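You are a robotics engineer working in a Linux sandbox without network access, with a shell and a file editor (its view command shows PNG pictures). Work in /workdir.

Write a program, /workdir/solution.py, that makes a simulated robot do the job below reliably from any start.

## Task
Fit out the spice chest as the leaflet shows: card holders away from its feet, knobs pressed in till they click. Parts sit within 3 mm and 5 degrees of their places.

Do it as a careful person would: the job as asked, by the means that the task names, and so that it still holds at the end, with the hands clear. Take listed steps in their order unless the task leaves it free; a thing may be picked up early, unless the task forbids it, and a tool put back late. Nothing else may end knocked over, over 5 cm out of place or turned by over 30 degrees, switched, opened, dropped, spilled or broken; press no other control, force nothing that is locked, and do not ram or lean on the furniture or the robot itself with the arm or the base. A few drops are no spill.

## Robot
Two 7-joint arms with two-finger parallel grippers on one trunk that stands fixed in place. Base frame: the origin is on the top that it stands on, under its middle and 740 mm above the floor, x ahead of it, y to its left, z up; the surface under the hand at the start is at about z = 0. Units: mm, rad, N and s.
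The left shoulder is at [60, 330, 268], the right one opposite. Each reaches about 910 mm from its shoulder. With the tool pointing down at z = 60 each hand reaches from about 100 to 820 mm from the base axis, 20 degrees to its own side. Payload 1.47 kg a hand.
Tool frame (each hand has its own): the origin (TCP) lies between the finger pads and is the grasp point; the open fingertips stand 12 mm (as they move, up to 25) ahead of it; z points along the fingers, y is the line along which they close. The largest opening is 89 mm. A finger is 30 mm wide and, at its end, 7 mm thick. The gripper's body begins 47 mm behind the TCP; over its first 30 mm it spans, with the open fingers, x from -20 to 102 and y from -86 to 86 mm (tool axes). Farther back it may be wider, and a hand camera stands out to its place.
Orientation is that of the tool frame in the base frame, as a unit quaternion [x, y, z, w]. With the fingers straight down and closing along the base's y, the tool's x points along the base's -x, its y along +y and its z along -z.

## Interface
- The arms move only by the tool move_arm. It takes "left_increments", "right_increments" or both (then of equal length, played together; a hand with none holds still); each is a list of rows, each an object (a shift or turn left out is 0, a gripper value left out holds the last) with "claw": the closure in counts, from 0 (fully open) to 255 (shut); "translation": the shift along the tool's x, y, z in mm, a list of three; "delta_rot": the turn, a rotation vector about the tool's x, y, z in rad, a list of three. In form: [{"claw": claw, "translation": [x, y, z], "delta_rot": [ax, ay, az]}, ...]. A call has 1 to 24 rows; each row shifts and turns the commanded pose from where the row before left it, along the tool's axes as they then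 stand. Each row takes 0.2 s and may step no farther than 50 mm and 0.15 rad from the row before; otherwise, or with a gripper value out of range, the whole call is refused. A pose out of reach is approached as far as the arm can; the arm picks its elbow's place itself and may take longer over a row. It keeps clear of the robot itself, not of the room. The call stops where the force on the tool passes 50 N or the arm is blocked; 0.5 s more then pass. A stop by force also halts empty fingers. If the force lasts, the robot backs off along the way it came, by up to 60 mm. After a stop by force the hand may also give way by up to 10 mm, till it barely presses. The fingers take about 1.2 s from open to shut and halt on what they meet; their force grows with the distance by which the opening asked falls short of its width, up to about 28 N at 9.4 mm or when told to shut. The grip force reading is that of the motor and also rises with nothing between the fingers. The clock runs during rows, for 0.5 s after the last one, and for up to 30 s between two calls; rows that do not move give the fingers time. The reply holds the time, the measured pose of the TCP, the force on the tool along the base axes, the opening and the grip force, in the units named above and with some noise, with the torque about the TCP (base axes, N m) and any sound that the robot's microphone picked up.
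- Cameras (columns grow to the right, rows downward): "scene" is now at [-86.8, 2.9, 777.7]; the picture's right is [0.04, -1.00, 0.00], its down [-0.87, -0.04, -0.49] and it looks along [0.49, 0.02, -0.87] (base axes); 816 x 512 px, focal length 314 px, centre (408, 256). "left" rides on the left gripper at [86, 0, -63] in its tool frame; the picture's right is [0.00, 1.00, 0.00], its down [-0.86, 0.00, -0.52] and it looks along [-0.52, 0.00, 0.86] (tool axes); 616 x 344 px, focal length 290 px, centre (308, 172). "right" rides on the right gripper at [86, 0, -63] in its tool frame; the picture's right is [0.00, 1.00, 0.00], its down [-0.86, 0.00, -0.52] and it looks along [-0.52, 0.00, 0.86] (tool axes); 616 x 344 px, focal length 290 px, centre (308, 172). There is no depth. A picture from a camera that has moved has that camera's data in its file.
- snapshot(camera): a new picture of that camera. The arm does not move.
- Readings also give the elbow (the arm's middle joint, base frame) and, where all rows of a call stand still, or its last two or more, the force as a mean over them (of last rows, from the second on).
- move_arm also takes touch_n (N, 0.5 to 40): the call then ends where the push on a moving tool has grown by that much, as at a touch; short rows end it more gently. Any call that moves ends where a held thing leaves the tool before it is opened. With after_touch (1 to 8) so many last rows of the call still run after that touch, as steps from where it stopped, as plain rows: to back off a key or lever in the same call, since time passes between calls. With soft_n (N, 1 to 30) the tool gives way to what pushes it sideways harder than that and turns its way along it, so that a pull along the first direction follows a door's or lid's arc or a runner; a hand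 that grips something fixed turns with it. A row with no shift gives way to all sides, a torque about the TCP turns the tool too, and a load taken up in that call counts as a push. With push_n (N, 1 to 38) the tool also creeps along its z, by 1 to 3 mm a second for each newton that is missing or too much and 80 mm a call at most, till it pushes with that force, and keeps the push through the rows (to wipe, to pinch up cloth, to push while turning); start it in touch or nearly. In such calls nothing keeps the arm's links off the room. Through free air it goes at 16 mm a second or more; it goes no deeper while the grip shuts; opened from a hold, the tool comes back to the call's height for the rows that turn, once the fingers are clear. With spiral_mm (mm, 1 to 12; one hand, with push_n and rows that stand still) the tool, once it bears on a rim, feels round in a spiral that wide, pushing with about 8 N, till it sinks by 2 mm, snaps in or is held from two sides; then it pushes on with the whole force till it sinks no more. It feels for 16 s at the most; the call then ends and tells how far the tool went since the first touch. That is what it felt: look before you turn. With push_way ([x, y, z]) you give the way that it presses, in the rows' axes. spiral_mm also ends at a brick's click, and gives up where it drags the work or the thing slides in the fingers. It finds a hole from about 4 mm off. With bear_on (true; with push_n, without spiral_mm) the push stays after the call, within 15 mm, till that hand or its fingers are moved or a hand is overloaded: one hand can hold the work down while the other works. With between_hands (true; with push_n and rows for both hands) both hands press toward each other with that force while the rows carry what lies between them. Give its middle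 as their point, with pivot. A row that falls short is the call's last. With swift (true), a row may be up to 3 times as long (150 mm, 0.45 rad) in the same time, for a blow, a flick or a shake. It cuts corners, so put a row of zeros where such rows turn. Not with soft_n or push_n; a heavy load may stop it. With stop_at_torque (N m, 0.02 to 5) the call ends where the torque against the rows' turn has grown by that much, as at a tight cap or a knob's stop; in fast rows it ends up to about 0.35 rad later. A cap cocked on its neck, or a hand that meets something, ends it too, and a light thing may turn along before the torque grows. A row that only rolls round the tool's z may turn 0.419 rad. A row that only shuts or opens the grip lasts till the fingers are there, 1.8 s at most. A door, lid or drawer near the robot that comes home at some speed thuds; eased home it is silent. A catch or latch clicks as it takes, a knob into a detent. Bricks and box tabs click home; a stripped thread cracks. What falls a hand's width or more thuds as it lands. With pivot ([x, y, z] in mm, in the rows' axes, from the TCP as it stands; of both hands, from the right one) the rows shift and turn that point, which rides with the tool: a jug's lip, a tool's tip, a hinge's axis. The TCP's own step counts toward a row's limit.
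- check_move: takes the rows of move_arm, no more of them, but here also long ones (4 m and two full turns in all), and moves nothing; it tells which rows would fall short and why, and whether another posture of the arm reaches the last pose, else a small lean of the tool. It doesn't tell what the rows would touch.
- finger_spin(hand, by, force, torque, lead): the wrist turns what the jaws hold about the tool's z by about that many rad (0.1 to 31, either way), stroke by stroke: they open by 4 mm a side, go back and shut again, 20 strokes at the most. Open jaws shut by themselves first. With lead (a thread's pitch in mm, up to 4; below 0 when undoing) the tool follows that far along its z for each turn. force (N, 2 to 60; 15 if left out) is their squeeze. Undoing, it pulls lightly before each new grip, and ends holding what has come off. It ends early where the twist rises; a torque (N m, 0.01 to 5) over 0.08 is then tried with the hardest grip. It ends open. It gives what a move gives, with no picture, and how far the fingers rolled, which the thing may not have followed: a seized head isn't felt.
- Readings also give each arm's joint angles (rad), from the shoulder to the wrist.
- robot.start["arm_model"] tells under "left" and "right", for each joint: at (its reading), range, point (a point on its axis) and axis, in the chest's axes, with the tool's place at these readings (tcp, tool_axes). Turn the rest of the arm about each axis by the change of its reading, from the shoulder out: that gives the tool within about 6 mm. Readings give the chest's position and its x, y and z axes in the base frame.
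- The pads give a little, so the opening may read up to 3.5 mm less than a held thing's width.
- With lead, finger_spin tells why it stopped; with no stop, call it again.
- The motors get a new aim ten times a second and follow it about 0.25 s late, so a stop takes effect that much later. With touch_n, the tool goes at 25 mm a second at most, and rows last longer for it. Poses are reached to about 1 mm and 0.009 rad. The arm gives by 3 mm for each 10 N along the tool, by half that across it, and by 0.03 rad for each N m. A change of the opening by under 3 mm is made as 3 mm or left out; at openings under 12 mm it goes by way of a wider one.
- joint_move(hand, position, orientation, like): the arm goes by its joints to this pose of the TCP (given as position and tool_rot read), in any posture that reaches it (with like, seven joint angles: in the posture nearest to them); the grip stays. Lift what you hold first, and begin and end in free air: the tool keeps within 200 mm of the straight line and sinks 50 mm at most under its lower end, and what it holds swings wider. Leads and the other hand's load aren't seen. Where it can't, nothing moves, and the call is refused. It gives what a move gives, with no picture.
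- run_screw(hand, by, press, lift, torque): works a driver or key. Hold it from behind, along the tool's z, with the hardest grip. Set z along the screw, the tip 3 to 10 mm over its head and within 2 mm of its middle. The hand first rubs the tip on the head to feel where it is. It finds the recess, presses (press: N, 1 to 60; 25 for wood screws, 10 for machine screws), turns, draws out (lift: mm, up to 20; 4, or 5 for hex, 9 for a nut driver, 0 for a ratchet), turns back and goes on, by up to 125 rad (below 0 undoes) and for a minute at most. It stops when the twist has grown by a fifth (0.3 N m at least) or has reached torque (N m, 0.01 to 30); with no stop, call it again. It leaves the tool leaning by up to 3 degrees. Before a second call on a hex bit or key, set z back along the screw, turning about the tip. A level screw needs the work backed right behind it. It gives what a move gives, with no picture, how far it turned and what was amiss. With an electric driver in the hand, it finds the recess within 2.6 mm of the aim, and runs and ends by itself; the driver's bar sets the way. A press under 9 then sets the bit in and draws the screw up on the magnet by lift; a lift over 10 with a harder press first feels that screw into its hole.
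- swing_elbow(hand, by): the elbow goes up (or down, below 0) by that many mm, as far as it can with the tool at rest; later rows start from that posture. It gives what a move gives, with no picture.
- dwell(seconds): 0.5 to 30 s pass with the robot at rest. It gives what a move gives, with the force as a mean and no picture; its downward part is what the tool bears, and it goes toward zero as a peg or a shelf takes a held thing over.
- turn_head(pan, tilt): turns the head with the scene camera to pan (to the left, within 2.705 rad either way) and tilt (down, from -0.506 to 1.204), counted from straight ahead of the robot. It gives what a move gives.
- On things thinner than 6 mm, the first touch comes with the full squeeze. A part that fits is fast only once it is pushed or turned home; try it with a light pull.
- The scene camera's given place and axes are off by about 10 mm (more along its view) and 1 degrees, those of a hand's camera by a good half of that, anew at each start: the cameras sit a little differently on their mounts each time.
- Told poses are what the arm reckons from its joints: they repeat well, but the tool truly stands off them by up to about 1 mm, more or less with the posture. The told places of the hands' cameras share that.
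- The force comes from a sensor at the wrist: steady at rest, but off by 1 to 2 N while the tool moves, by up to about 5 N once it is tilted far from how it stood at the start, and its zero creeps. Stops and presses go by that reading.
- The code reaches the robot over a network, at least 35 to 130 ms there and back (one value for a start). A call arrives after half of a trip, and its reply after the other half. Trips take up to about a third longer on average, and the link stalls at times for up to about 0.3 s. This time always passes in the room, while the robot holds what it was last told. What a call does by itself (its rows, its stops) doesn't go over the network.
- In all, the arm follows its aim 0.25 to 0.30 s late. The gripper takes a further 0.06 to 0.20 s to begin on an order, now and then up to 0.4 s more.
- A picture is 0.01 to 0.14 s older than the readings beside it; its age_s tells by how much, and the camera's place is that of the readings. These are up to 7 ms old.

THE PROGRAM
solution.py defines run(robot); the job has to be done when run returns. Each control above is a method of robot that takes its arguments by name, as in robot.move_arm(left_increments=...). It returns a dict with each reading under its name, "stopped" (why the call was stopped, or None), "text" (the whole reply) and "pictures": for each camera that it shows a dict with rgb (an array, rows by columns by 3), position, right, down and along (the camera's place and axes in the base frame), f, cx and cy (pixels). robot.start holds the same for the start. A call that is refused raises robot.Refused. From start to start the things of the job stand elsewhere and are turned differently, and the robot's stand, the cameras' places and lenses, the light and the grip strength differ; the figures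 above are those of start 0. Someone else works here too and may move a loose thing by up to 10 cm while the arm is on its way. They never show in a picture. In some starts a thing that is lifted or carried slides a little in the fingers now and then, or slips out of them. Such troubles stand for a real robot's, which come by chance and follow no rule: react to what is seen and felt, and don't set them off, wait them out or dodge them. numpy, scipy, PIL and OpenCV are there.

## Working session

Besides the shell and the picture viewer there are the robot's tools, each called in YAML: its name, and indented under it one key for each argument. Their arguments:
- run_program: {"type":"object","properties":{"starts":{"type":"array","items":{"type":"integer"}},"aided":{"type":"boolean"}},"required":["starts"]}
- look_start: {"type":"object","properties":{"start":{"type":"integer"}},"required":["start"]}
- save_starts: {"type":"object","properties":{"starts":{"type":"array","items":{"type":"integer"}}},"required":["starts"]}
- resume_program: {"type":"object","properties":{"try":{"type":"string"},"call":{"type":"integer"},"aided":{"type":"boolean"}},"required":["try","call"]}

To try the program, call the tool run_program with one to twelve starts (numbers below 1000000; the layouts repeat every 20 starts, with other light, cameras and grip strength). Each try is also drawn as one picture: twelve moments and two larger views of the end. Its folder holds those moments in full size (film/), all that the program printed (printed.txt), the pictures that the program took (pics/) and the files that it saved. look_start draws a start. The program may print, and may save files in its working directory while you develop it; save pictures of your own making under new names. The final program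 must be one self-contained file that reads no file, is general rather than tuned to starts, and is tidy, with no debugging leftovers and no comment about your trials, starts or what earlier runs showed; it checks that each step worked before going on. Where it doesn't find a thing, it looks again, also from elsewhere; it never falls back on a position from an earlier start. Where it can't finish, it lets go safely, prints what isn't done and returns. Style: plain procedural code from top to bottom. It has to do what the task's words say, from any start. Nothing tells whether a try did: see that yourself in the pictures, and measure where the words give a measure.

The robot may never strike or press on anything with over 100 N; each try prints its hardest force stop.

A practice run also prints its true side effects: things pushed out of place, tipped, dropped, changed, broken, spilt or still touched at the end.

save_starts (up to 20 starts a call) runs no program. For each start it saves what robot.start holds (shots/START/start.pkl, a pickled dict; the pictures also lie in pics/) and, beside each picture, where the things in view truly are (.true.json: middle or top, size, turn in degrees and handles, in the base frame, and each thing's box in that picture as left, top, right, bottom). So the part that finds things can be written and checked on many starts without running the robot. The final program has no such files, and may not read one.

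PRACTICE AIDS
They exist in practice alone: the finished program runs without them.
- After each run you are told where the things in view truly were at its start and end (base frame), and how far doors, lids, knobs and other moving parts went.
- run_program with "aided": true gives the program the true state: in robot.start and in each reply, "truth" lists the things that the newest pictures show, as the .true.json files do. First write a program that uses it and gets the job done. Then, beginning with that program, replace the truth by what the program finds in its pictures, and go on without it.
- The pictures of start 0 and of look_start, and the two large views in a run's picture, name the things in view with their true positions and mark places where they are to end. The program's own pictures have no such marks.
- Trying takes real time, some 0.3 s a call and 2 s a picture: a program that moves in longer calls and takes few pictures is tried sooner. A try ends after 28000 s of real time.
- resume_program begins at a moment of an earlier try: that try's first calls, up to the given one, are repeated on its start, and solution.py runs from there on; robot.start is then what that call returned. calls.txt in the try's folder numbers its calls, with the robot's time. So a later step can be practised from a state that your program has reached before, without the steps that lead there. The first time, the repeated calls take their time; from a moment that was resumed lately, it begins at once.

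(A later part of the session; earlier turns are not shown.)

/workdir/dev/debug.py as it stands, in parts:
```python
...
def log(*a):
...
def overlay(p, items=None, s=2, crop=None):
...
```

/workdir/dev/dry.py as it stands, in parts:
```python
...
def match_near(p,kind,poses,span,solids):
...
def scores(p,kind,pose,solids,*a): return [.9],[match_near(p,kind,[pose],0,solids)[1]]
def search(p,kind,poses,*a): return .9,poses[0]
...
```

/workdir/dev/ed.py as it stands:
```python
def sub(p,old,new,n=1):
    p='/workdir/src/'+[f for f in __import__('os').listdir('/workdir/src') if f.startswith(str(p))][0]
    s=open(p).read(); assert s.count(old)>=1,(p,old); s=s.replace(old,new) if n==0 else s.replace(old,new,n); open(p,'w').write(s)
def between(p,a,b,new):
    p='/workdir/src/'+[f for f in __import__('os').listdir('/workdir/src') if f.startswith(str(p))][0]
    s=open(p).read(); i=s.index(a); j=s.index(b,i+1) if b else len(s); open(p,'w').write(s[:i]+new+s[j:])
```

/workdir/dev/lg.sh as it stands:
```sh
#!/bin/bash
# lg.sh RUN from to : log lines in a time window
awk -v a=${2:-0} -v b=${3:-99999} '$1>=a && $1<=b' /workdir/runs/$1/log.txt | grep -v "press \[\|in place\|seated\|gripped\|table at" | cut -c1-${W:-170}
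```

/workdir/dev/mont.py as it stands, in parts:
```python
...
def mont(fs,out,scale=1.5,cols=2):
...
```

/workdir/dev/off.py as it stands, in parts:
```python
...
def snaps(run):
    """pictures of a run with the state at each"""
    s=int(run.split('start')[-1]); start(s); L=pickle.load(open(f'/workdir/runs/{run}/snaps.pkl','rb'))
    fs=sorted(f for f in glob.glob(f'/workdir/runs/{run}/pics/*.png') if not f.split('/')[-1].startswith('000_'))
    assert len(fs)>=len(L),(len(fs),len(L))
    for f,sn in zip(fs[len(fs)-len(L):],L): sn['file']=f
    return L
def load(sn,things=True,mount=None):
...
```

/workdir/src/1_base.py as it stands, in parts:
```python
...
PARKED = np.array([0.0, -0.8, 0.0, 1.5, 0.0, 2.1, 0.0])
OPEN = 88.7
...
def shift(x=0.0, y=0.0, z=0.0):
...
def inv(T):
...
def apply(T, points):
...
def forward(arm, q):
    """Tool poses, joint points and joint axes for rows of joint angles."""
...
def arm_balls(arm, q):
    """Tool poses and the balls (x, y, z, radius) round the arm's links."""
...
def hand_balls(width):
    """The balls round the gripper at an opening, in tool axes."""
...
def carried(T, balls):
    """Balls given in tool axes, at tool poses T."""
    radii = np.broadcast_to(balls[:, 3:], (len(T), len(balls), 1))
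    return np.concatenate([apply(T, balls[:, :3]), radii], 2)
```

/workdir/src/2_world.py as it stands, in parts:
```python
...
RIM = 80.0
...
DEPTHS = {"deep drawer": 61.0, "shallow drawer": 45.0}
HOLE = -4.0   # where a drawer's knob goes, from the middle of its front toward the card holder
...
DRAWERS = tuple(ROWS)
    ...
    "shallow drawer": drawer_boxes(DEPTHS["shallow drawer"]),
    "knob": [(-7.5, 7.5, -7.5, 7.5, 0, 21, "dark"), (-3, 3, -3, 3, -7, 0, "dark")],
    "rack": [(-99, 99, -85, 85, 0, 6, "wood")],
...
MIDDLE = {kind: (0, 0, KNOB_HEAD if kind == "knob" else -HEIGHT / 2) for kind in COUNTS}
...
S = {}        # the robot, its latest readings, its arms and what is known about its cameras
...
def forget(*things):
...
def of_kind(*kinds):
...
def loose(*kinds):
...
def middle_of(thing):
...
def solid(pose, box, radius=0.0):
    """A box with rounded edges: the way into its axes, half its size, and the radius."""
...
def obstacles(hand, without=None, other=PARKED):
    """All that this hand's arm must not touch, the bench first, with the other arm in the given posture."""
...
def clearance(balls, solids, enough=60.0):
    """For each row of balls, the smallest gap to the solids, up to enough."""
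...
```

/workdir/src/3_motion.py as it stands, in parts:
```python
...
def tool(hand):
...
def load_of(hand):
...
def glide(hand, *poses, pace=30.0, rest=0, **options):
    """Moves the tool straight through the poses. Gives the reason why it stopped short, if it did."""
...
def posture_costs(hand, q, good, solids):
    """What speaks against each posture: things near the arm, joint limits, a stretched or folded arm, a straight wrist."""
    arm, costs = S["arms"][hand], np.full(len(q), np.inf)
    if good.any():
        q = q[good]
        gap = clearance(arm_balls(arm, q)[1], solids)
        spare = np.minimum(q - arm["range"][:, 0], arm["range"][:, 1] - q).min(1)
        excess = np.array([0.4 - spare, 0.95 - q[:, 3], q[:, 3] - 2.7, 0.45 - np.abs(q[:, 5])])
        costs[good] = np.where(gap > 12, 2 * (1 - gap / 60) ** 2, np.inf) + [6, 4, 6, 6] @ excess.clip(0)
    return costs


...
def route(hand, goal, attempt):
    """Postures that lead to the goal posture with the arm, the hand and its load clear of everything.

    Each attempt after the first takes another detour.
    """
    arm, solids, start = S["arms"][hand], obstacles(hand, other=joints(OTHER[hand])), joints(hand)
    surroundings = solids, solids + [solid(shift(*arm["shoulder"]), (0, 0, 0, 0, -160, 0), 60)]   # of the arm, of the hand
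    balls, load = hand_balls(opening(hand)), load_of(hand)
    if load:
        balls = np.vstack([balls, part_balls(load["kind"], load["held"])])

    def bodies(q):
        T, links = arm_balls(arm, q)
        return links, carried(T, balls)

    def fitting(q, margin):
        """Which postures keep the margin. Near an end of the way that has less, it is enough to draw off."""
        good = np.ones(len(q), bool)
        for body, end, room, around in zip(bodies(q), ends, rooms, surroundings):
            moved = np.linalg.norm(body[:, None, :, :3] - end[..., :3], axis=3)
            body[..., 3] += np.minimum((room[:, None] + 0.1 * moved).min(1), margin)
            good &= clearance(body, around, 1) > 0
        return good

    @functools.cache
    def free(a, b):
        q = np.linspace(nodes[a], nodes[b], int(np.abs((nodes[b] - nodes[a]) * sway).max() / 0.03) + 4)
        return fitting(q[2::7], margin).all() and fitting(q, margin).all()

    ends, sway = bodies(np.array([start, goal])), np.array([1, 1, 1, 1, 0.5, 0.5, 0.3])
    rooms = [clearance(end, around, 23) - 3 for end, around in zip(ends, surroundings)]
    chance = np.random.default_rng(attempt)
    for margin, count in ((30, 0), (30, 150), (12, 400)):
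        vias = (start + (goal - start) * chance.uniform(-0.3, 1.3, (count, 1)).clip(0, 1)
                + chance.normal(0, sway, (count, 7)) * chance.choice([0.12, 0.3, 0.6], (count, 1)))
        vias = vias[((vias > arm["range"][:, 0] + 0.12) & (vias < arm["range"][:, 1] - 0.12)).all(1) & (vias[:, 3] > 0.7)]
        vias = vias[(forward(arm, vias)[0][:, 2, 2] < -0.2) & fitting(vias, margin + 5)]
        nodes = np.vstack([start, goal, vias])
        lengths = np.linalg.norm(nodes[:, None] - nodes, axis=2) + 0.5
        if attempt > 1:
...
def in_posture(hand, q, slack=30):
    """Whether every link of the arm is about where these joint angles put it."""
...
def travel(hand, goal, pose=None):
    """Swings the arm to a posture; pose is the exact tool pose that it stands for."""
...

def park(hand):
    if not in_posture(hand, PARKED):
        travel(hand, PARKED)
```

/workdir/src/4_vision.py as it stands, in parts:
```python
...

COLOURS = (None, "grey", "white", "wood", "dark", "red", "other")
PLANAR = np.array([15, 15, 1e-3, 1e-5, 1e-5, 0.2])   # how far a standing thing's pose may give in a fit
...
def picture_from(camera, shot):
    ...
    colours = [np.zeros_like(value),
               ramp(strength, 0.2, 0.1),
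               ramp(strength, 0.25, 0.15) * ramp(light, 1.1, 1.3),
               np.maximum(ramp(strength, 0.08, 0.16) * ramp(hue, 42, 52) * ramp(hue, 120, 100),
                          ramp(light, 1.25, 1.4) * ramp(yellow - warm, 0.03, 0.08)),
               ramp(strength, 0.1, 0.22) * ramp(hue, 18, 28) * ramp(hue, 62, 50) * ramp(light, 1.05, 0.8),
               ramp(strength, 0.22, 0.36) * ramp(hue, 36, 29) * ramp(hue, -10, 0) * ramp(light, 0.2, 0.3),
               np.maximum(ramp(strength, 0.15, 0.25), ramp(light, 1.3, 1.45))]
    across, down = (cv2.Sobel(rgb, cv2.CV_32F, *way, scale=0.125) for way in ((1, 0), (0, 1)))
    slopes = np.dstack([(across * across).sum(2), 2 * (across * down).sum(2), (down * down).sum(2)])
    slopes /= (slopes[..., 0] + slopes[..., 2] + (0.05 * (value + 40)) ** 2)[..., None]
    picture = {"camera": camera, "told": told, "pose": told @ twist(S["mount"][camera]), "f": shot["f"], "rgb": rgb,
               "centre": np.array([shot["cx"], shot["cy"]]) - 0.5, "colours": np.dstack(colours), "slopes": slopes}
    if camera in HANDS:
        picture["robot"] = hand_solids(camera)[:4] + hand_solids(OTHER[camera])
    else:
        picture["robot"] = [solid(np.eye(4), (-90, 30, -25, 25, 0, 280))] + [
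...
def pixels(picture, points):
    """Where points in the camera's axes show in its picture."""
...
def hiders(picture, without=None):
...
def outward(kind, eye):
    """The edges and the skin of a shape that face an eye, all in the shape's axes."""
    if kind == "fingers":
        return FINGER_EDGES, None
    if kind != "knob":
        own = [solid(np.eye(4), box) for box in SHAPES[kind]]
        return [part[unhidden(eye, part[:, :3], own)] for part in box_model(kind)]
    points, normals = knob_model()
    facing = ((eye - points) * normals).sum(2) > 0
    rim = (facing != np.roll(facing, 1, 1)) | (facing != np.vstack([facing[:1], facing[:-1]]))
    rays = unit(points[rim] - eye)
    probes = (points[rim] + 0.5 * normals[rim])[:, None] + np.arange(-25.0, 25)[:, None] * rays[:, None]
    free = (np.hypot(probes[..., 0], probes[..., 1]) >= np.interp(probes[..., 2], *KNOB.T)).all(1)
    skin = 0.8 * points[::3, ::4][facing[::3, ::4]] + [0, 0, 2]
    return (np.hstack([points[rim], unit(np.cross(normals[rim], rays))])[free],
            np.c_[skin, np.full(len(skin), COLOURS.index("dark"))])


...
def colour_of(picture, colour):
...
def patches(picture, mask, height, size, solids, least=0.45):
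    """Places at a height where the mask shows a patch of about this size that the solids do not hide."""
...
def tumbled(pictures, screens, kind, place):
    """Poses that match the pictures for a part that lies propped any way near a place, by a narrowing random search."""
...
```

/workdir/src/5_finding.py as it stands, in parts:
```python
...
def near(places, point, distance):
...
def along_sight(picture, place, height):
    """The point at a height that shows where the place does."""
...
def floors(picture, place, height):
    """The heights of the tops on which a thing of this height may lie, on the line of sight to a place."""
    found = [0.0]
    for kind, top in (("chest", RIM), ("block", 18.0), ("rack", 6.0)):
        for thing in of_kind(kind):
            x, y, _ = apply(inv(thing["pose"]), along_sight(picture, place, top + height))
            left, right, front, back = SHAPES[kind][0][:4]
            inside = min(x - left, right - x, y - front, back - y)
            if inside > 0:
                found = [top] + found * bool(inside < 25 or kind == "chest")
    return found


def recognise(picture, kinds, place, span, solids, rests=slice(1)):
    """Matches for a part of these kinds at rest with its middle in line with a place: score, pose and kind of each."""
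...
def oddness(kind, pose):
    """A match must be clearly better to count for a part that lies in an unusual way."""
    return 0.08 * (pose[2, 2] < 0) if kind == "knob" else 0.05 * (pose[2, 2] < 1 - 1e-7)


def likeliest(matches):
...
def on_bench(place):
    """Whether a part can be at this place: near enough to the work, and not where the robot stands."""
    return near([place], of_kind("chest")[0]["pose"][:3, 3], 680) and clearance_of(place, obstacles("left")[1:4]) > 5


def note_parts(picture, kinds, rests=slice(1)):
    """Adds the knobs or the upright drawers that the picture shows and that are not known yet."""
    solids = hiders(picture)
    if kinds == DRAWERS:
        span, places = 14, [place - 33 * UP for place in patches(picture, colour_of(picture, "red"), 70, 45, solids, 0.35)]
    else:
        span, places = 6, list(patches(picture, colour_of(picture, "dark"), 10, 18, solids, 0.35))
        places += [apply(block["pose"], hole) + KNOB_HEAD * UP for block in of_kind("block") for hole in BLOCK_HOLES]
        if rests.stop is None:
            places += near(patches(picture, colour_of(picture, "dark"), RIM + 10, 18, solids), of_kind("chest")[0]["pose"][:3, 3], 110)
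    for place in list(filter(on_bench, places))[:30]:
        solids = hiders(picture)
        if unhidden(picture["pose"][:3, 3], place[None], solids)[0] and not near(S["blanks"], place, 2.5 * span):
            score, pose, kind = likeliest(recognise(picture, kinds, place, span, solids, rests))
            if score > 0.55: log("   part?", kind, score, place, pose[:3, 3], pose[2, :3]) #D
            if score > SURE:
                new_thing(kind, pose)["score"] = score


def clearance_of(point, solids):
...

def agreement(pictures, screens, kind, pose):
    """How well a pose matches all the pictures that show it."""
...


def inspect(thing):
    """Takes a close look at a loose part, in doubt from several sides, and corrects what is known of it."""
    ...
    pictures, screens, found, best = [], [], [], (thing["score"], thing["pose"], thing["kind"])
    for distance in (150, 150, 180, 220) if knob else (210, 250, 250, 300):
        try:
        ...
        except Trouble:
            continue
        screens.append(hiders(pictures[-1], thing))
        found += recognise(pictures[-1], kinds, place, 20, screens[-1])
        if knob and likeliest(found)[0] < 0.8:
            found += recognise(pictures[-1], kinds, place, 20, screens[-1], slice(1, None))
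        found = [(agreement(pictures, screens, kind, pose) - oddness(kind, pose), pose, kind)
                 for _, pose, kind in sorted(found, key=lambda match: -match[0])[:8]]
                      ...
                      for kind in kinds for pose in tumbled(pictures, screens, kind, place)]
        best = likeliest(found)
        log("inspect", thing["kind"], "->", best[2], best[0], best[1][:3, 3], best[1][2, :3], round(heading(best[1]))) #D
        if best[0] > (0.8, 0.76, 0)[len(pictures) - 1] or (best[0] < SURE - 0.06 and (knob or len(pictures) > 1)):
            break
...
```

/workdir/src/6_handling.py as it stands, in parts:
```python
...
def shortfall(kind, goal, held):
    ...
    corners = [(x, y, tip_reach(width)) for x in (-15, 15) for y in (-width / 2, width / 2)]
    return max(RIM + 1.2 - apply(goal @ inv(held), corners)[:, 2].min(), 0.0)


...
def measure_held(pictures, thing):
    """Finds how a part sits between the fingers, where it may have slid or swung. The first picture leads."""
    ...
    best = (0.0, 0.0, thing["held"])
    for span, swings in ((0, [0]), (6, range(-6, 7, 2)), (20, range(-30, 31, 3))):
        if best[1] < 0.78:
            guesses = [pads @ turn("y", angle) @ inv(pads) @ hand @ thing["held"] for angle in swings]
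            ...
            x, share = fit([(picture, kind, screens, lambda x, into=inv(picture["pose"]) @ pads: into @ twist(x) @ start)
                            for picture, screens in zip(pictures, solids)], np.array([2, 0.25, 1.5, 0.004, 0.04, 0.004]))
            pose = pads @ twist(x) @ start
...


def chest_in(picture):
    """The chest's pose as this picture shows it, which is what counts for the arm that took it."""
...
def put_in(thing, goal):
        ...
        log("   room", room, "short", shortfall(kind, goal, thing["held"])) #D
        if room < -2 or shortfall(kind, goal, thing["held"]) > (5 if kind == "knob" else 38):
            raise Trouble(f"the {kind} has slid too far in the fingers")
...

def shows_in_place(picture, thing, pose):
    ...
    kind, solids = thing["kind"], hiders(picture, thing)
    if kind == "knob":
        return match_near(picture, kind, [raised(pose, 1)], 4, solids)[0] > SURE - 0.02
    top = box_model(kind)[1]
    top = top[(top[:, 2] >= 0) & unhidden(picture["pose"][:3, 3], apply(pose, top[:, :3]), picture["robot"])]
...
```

View /workdir/pics/b.png

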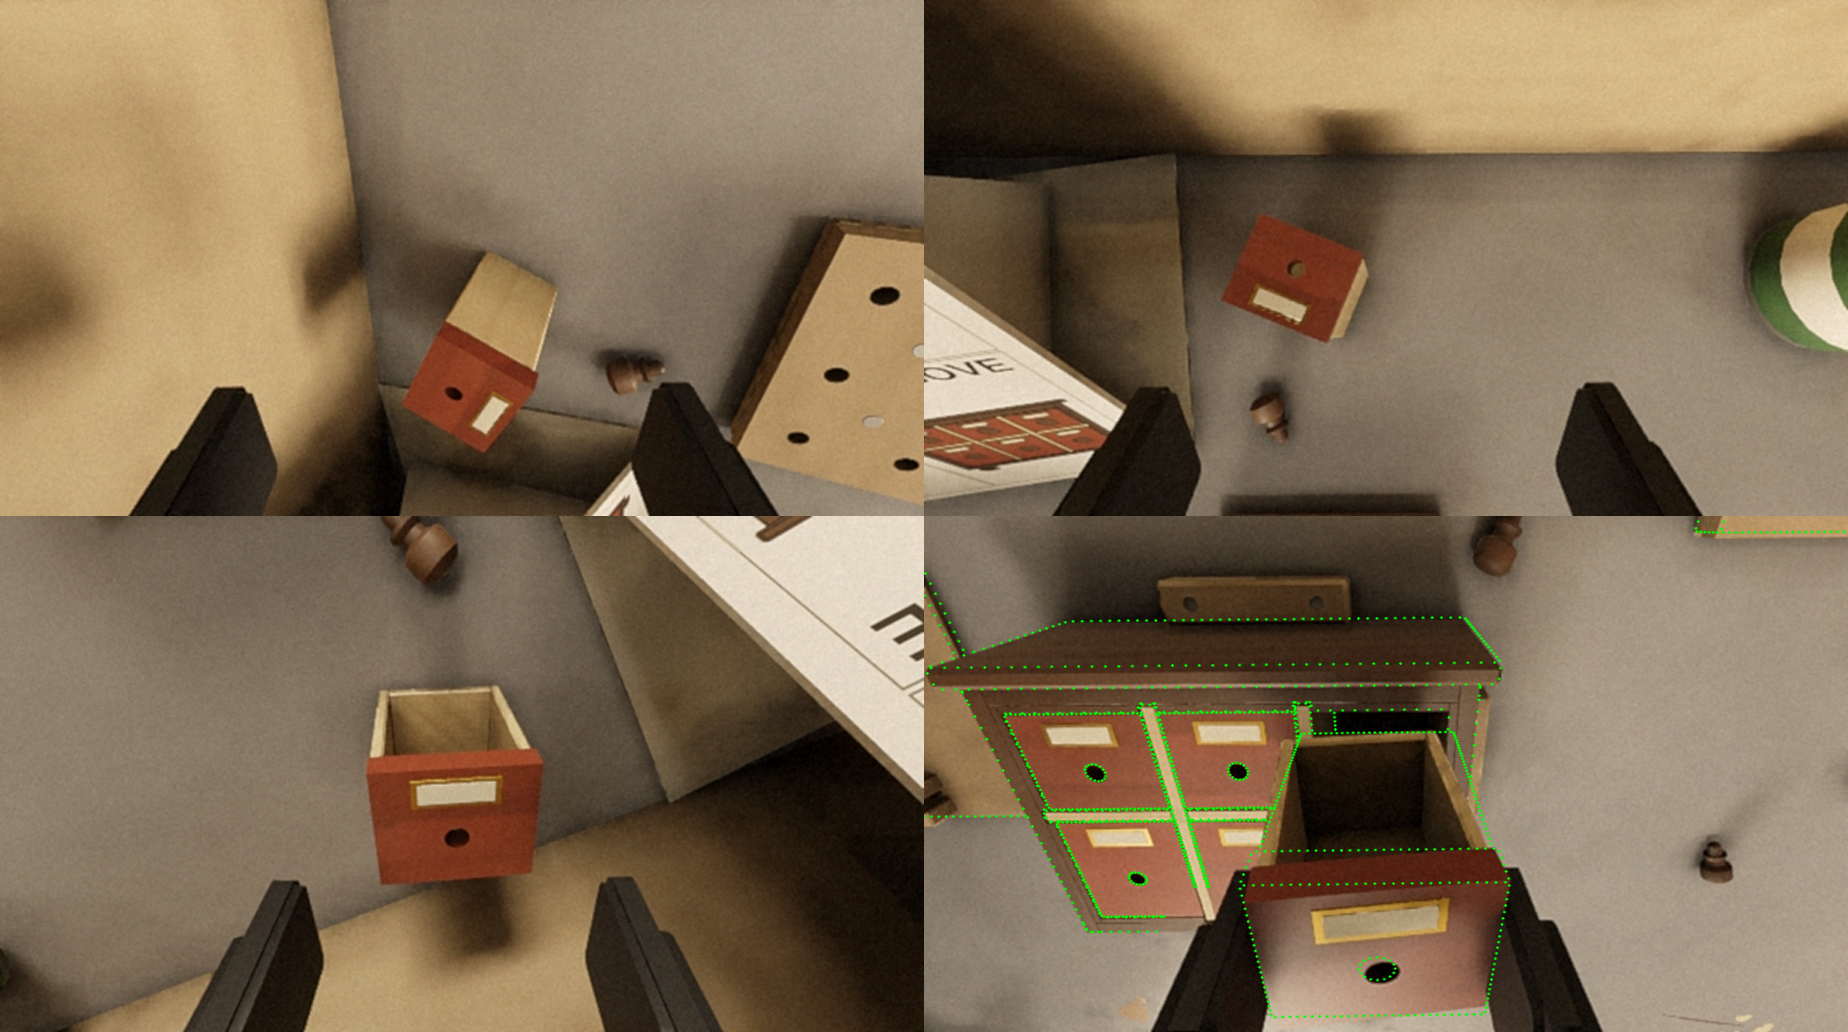

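View /workdir/pics/a.png

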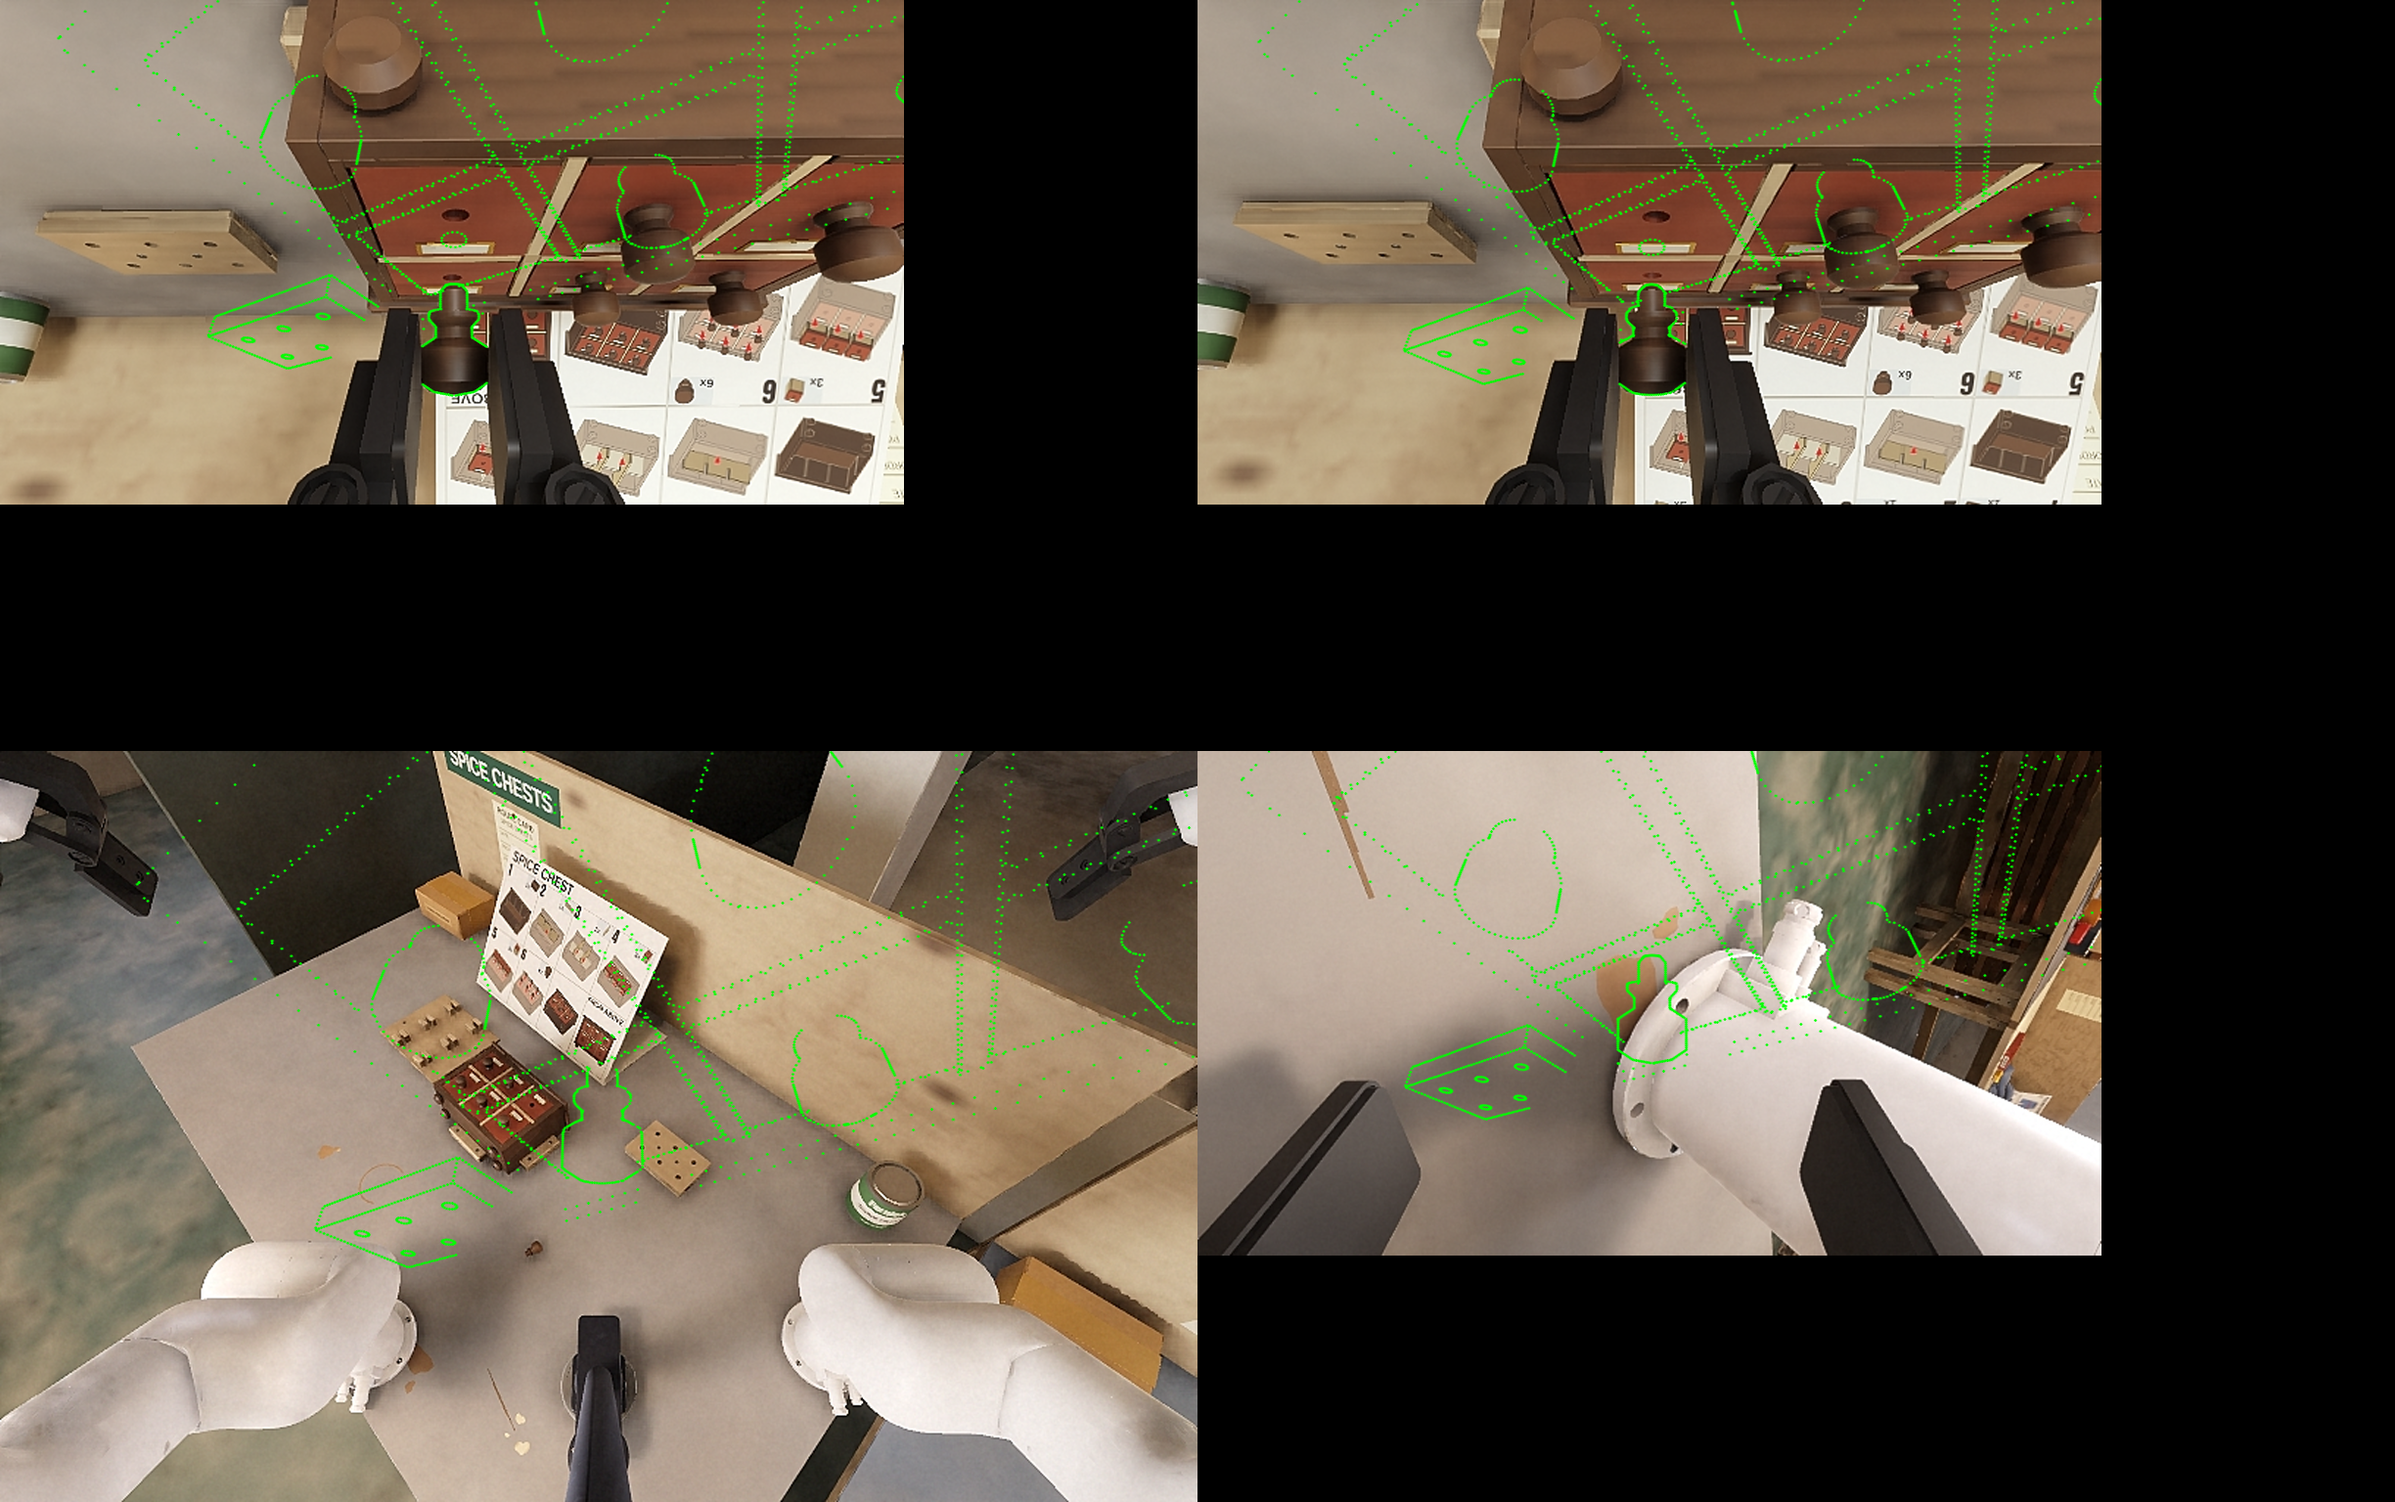

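```bash
cd /workdir && sed -i "s|fs=sorted(f for f in glob.glob(f'/workdir/runs/{run}/pics/\*.png') if not f.split('/')\[-1\].startswith('000_'))|fs=sorted((f for f in glob.glob(f'/workdir/runs/{run}/pics/*.png') if not f.split('/')[-1].startswith('000_')),key=lambda f:int(f.split('/')[-1].split('_')[0]))|" dev/off.py && cat > /tmp/t6.py <<'EOF'
exec(open('/workdir/dev/off.py').read())
L=snaps('025_start19'); ims=[]
for i in (112,113,121,122):
    p=load(L[i]); th=load_of(p['camera']); C=of_kind('chest')[0]; C0=C['pose']; C1=chest_in(p); measure_held([p],th)
    items=[('chest',C1),('knob',th['pose'])]+[(t['kind'],C1@inv(C0)@t['pose']) for t in of_kind(*DRAWERS)]
    im=overlay(p,items[1:2]+[{'kind':k,'pose':P} for k,P in items[:1]][:0],3)
    for k,P in items[2:]:
        e=np.array([(4.1*np.cos(t),HOLE+4.1*np.sin(t),0) for t in np.arange(16)*np.pi/8]+[(x,s*DEPTHS[k]/2,0) for x in range(-26,27,4) for s in(-1,1)]+[(s*26.5,y*DEPTHS[k]/10,0) for y in range(-5,6) for s in(-1,1)])
        for q in (pixels(p,apply(inv(p['pose'])@P,e))+.5)*3-.5: cv2.circle(im,tuple((q*16).astype(int).tolist()),14,(0,255,255),-1,cv2.LINE_AA,4)
    ims.append(im[200:900,650:1250])
mont(ims,'/workdir/pics/a.png',1,4)
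EOF
python3 /tmp/t6.py; W=130 dev/lg.sh 025_start19 1225 1550 | grep "peck\|PLAN" | awk '/PLAN/{printf "\n"} /peck/{printf "%s ", $5}'; grep camera runs/025_start19/log.txt
```

```text
1235.5    chest 0.75 [0.16 0.55 0.14] [-0.02  0.06  0.15]
1235.5    held knob 0.82 0.74 [ 0.24  0.01 -0.33] [ 0.01 -2.06 -0.  ]
1265.3    chest 0.89 [ 0.23 -0.05  0.14] [ 0.01 -0.04  0.3 ]
1265.3    held knob 0.82 0.78 [ 1.49 -0.01 -1.48] [ 0.03  1.68 -0.01]
1462.7    chest 0.79 [1.   0.16 0.45] [-0.03  0.07  0.18]
1462.7    held knob 0.83 0.75 [ 1.45 -0.08 -1.7 ] [ 0.06  0.43 -0.02]
1491.6    chest 0.79 [ 2.21  0.54 -0.42] [-0.03  0.04  0.08]
1491.6    held knob 0.83 0.70 [ 0.35  0.01 -0.57] [ 0.05  0.39 -0.02]
6.26 7.76 1.46 1.26 1.36 1.56 1.96 3.66 5.56 7.76 8.16 5.96 8.16 7.16 8.16 8.36 1.56 1.56 1.66 1.66 6.50 6.30 8.10 7.80 8.10 8.00 8.20 8.00 8.00 8.00 

1.28 1.28 1.48 1.38 1.48 1.78 1.68 4.18 6.08 7.98 8.20 8.30 1.80 1.40 2.00 1.90 2.30 5.10 6.20 8.40 4.18 4.28 4.08 3.88 4.18 4.28 2.08 4.28 4.28 4.28   38.1 camera left [ 8.64  9.11 14.1  -0.38  0.43  0.13] chest [10.48  9.96  0.    0.    0.    0.96] share 0.90
  57.9 camera right [-0.55  2.77  9.05 -0.17 -0.13 -0.19] chest [ 0.49  0.    0.    0.    0.   -0.02] share 0.91
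  64.4 camera scene [-1.7  -6.24  2.75  1.02 -0.04 -0.67] chest [-0. -0. -0.  0. -0. -0.] share 0.77
```

View /workdir/pics/a.png

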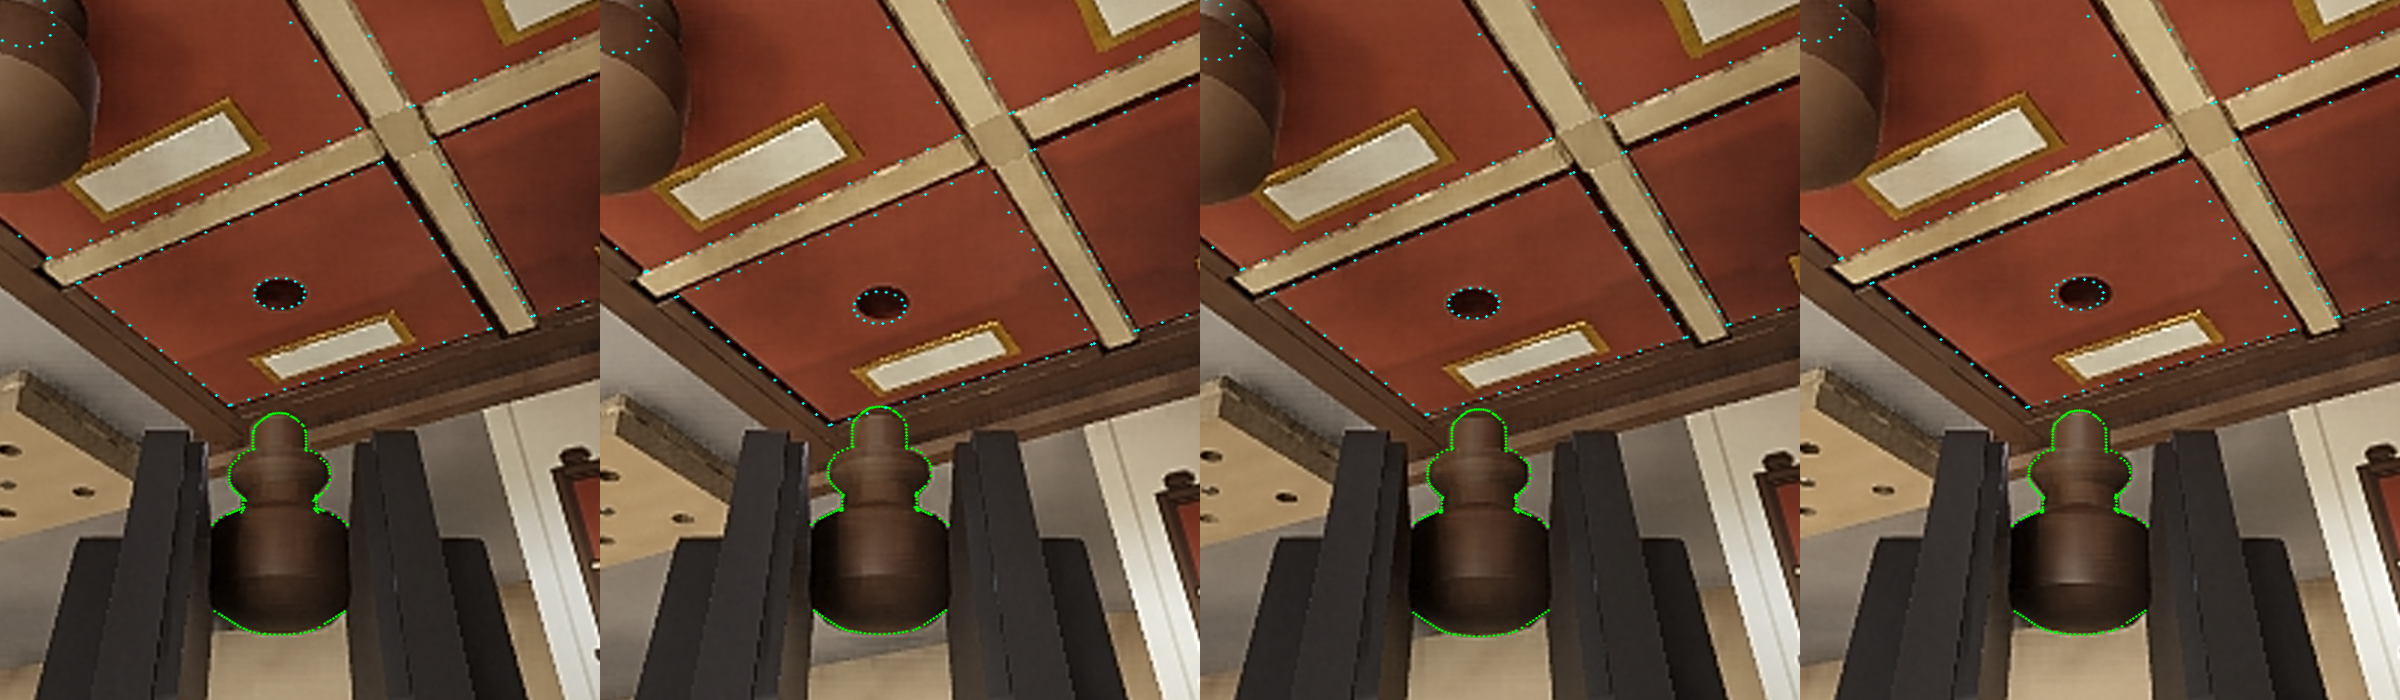

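```bash
cd /workdir && for r in runs/025_*; do awk -v r=${r:9} '/PLAN/{s=r" "$3" "$4; n=0} /held/{s=s" H"$(NF-6)$(NF-5)$(NF-4)$(NF-3)$(NF-2)$(NF-1)} /room/{s=s" [sh "$5"]"} /peck/{n++; s=s" "sprintf("%.1f",$5)} /seated/{if(n>3) print s}' $r/log.txt; done | sed 's/ H[^ ]*//g' | cut -c1-250
```

```text
start11 short divider [sh 25.08] 47.3 48.6 45.9 48.7 0.7
start11 knob left [sh 1.15] 7.1 5.5 7.0 0.3
start13 knob left [sh 2.08] 8.1 6.5 1.5 1.5 1.5 1.5 1.7 1.6 1.4 2.2 [sh 0.21] 1.4 1.0
start14 knob left [sh 2.93] 3.5 4.5 5.5 -0.9
start15 short divider [sh 26.32] 47.1 48.5 47.9 47.5 48.1 48.4 -0.8
start15 knob left [sh 0.00] 7.9 6.6 8.5 1.3 2.6 3.3 1.9 3.3 2.0 4.3 [sh 0.29] 1.7 2.3 3.2 1.8 2.3 1.7 4.0 6.2 8.1 7.9 [sh 0.36] 1.4 1.6 1.4 0.9
start16 short divider [sh 25.62] 47.6 48.6 46.8 47.9 49.4 -1.0
start17 knob right [sh 2.74] 5.4 5.1 3.5 5.4 5.2 3.7 5.3 -0.6
start17 knob left [sh 1.91] 5.5 5.7 5.8 5.5 5.6 5.8 -1.1
start19 knob right [sh 0.00] 1.5 1.6 2.2 2.1 1.7 3.1 7.1 8.3 6.3 7.7 [sh 0.50] 1.4 1.5 1.5 1.9 1.3 2.8 6.4 7.6 7.9 7.6 [sh 0.38] 1.0
start19 knob right [sh 2.91] 4.7 4.7 4.3 4.8 4.3 0.7
start2 knob left [sh 1.94] 5.2 1.4 1.5 1.4 1.2
start2 knob right [sh 1.66] 6.0 6.0 5.8 5.8 6.1 5.9 6.0 5.9 5.7 6.0 [sh 3.62] -0.5
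start5 knob right [sh 2.42] 4.8 5.8 6.0 6.0 -0.3
start7 knob left [sh 1.70] 5.4 5.3 5.4 5.4 5.4 5.3 5.5 5.4 -1.3
```

```bash
cd /workdir && cat > /tmp/e7.py <<'EOF'
exec(open('/workdir/dev/ed.py').read())
# knob release height
sub(6,'''[:, 2].min(), 0.0)''','''[:, 2].min(), 2.5)''')
sub(6,'(5 if kind == "knob" else 38)','(4.5 if kind == "knob" else 38)')
# self collision
sub(1,'''    return np.concatenate([apply(T, balls[:, :3]), radii], 2)
''','''    return np.concatenate([apply(T, balls[:, :3]), radii], 2)


def own_gap(arm, q, balls):
    """The gap between balls that ride on the tool and the same arm's column, shoulder and upper arm."""
    gap, folded = np.full(len(q), 60.0), q[:, 3] > 1.9
    if folded.any():
        T, links = arm_balls(arm, q[folded])
        column = links[:, :1] - [(0, 0, depth, 0) for depth in (45, 90, 135)]
        one, other = carried(T, balls)[:, :, None], np.hstack([column, links[:, :10]])[:, None]
        gap[folded] = (np.linalg.norm(one[..., :3] - other[..., :3], axis=3) - one[..., 3] - other[..., 3]).min((1, 2))
    return gap
''')
sub(3,'''        gap = clearance(arm_balls(arm, q)[1], solids)
''','''        gripper = hand_balls(OPEN)
        gap = np.minimum(clearance(arm_balls(arm, q)[1], solids), own_gap(arm, q, gripper[gripper[:, 3] > 5]))
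''')
sub(3,'''    surroundings = solids, solids + [solid(shift(*arm["shoulder"]), (0, 0, 0, 0, -160, 0), 60)]   # of the arm, of the hand
''','')
between(3,'        good = np.ones(len(q), bool)\n        for body, end, room, around','        return good','''        good = own_gap(arm, q, balls) > least
        for body, end, room in zip(bodies(q), ends, rooms):
            moved = np.linalg.norm(body[:, None, :, :3] - end[..., :3], axis=3)
            body[..., 3] += np.minimum((room[:, None] + 0.1 * moved).min(1), margin)
            good &= clearance(body, solids, 1) > 0
''')
sub(3,'''    rooms = [clearance(end, around, 23) - 3 for end, around in zip(ends, surroundings)]
''','''    rooms = [clearance(end, solids, 23) - 3 for end in ends]
    least = min(own_gap(arm, np.array([start, goal]), balls).min() - 3, 20)
''')
between(3,'def park(hand):',None,'''def park(hand):
    """Takes an arm out of the way. If it cannot swing from where it is, it first feels its way up and forward."""
    if not in_posture(hand, PARKED):
        try:
            travel(hand, PARKED)
        except Trouble:
            glide(hand, shift(40, 0, 90) @ tool(hand), pace=5, touch_n=8)
            travel(hand, PARKED)
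''')
# knob colour
sub(4,'"dark", "red", "other")','"dark", "red", "other", "brown")')
sub(4,'''    across, down = (cv2.Sobel''','''    colours.append(colours[COLOURS.index("dark")] * (1 - colours[COLOURS.index("red")]))
    across, down = (cv2.Sobel''')
sub(4,'np.full(len(skin), COLOURS.index("dark"))','np.full(len(skin), COLOURS.index("brown"))')
sub(2,'[(-7.5, 7.5, -7.5, 7.5, 0, 21, "dark"), (-3, 3, -3, 3, -7, 0, "dark")]','[(-7.5, 7.5, -7.5, 7.5, 0, 21, "brown"), (-3, 3, -3, 3, -7, 0, "brown")]')
sub(5,'colour_of(picture, "dark"), 10, 18','colour_of(picture, "brown"), 10, 18')
sub(5,'colour_of(picture, "dark"), RIM + 10, 18','colour_of(picture, "brown"), RIM + 10, 18')
sub(5,'''            if inside > 0:''','''            if inside > 14 * (kind == "chest"):''')
sub(5,'''0.05 * (pose[2, 2] < 1 - 1e-7)''','''0.03 * (pose[2, 2] < 1 - 1e-7) + 0.03 * (np.abs(pose[2, :3]).max() < 1 - 1e-7)''')
sub(5,'''    return 0.08 * (pose[2, 2] < 0) if kind == "knob" else 0.03''','''    if kind == "knob":
        return 0.08 * (pose[2, 2] < 0)
    return 0.03''')
sub(5,'''    return near([place], of_kind("chest")[0]["pose"][:3, 3], 680) and clearance_of(place, obstacles("left")[1:4]) > 5
''','''    return (near([place], of_kind("chest")[0]["pose"][:3, 3], 680) and clearance_of(place, obstacles("left")[1:2]) > 5
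            and not near([arm["shoulder"] for arm in S["arms"].values()], place, 88))
''')
sub(5,'''def inspect(thing):''','''def note_neighbours(picture, thing):
    """Corrects the places of the things round a part from a close picture of it."""
    for other in of_kind("block") + loose(*DRAWERS, "knob"):
        if other is not thing and near([other["pose"][:3, 3]], middle_of(thing), 140):
            score, shown, pose = match_near(picture, other["kind"], [other["pose"]], 8, hiders(picture, other))
            if score > 0.75 and shown > 0.7:
                other["pose"] = pose


def inspect(thing):''')
sub(5,'''        screens.append(hiders(pictures[-1], thing))
''','''        note_neighbours(pictures[-1], thing)
        screens.append(hiders(pictures[-1], thing))
''')
between(5,'''        found = [(agreement(pictures, screens, kind, pose) - oddness''','''        best = likeliest(found)
        log("inspect"''','''        found = rated(sorted(found, key=lambda match: -match[0])[:8])
        if not knob and len(pictures) > 1 and likeliest(found)[0] < 0.78:
            found += rated([(0, pose, kind) for kind in kinds for pose in tumbled(pictures, screens, kind, place)])
            _, pose, kind = likeliest(found)
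            found += rated(recognise(pictures[-1], [kind], apply(pose, MIDDLE[kind]), 6, screens[-1], slice(None)))
''')
sub(5,'''    for distance in (150, 150, 180, 220) if knob''','''
    def rated(matches):
        """Scores for how well each match agrees with all the pictures that show it."""
        return [(np.average([search(picture, kind, [pose], 3, solids)[0] for picture, solids in zip(pictures, screens)],
                            weights=[0.05 + scores(picture, kind, pose, solids)[1][0] for picture, solids in zip(pictures, screens)])
                 - oddness(kind, pose), pose, kind) for _, pose, kind in matches]

    for distance in (150, 150, 180, 220) if knob''')
between(5,'def agreement','def note_neighbours','')
# held part may also be rolled
sub(6,'''    for span, swings in ((0, [0]), (6, range(-6, 7, 2)), (20, range(-30, 31, 3))):
        if best[1] < 0.78:''','''    for span, swings, roll in ((0, [0], 0.004), (6, range(-6, 7, 2), 0.004), (20, range(-30, 31, 3), 0.004), (6, [0], 0.06)):
        if best[1] < (0.78 if roll < 0.01 else 0.55):''')
sub(6,'np.array([2, 0.25, 1.5, 0.004, 0.04, 0.004]))','np.array([2, 0.25, 1.5, roll, 0.04, roll]),\n                           (4, 2.5, 1.5, 1.5) if roll < 0.01 else (12, 8, 4, 2.5, 1.5))')
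EOF
python3 /tmp/e7.py; cat > /tmp/t7.py <<'EOF'
exec(open('/workdir/dev/off.py').read())
L=snaps('025_start17')
for i in (54,55,56,57):
    p=load(L[i]); measure_held([p],load_of('left'))
for run in sorted(glob.glob('/workdir/runs/025_*')):
    L=snaps(run.split('/')[-1]); H=[s for s in L if s['cam']=='scene']; out=[]
    for sn in (H[3],H[len(H)//2],H[-1]):
        p=load(sn); forget(*of_kind('clutter')); C=of_kind('chest')[0]['pose']; o=[]
        for least in (0.6,0.5,0.4,0.3):
            pl=[apply(inv(C),along_sight(p,x,45))[:2] for x in near(patches(p,colour_of(p,'other'),0,80,hiders(p),least),C[:3,3],800)]
            o.append(('T' if near(pl,np.array([575,325]),60) else '-')+str(sum(abs(x[0])<500 and -400<x[1]<300 for x in pl)))
        out.append(' '.join(o))
    print(run[-7:],' | '.join(out))
EOF
python3 /tmp/t7.py
```

```text
 607.6    held shallow drawer 0.63 0.92 [1.49 0.06 0.7 ] [ 5.74  1.22 -0.11]
 636.9    held shallow drawer 0.65 0.91 [1.5  0.03 0.69] [ 5.3   1.65 -0.06]
 666.3    held shallow drawer 0.65 0.93 [1.46 0.03 0.69] [ 5.03  1.66 -0.04]
 698.7    held shallow drawer 0.50 0.44 [-10.01   0.5   19.36] [ 1.23 14.63 -4.04]
start11 T0 T0 T0 T0 | T0 T0 T0 T0 | T0 T0 T0 T0
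start13 T1 T1 T1 T1 | T1 T1 T1 T1 | T1 T1 T1 T1
start14 T1 T1 T1 T1 | T1 T1 T1 T1 | T1 T1 T1 T1
start15 T1 T1 T1 T1 | T1 T1 T1 T1 | -1 T1 T1 T1
start16 T0 T0 T0 T0 | T0 T0 T0 T0 | T0 T0 T0 T0
start17 T0 T0 T0 T0 | T0 T0 T0 T0 | T0 T0 T0 T0
start19 -6 -7 T7 T7 | -1 T1 T1 T1 | -1 T1 T1 T1
_start2 T0 T0 T0 T0 | T0 T0 T0 T0 | T0 T0 T0 T0
_start5 -0 -0 -0 T0 | -0 -0 -0 T0 | -0 -0 -0 T0
_start7 T0 T0 T0 T0 | T0 T0 T0 T0 | T0 T0 T0 T0
```

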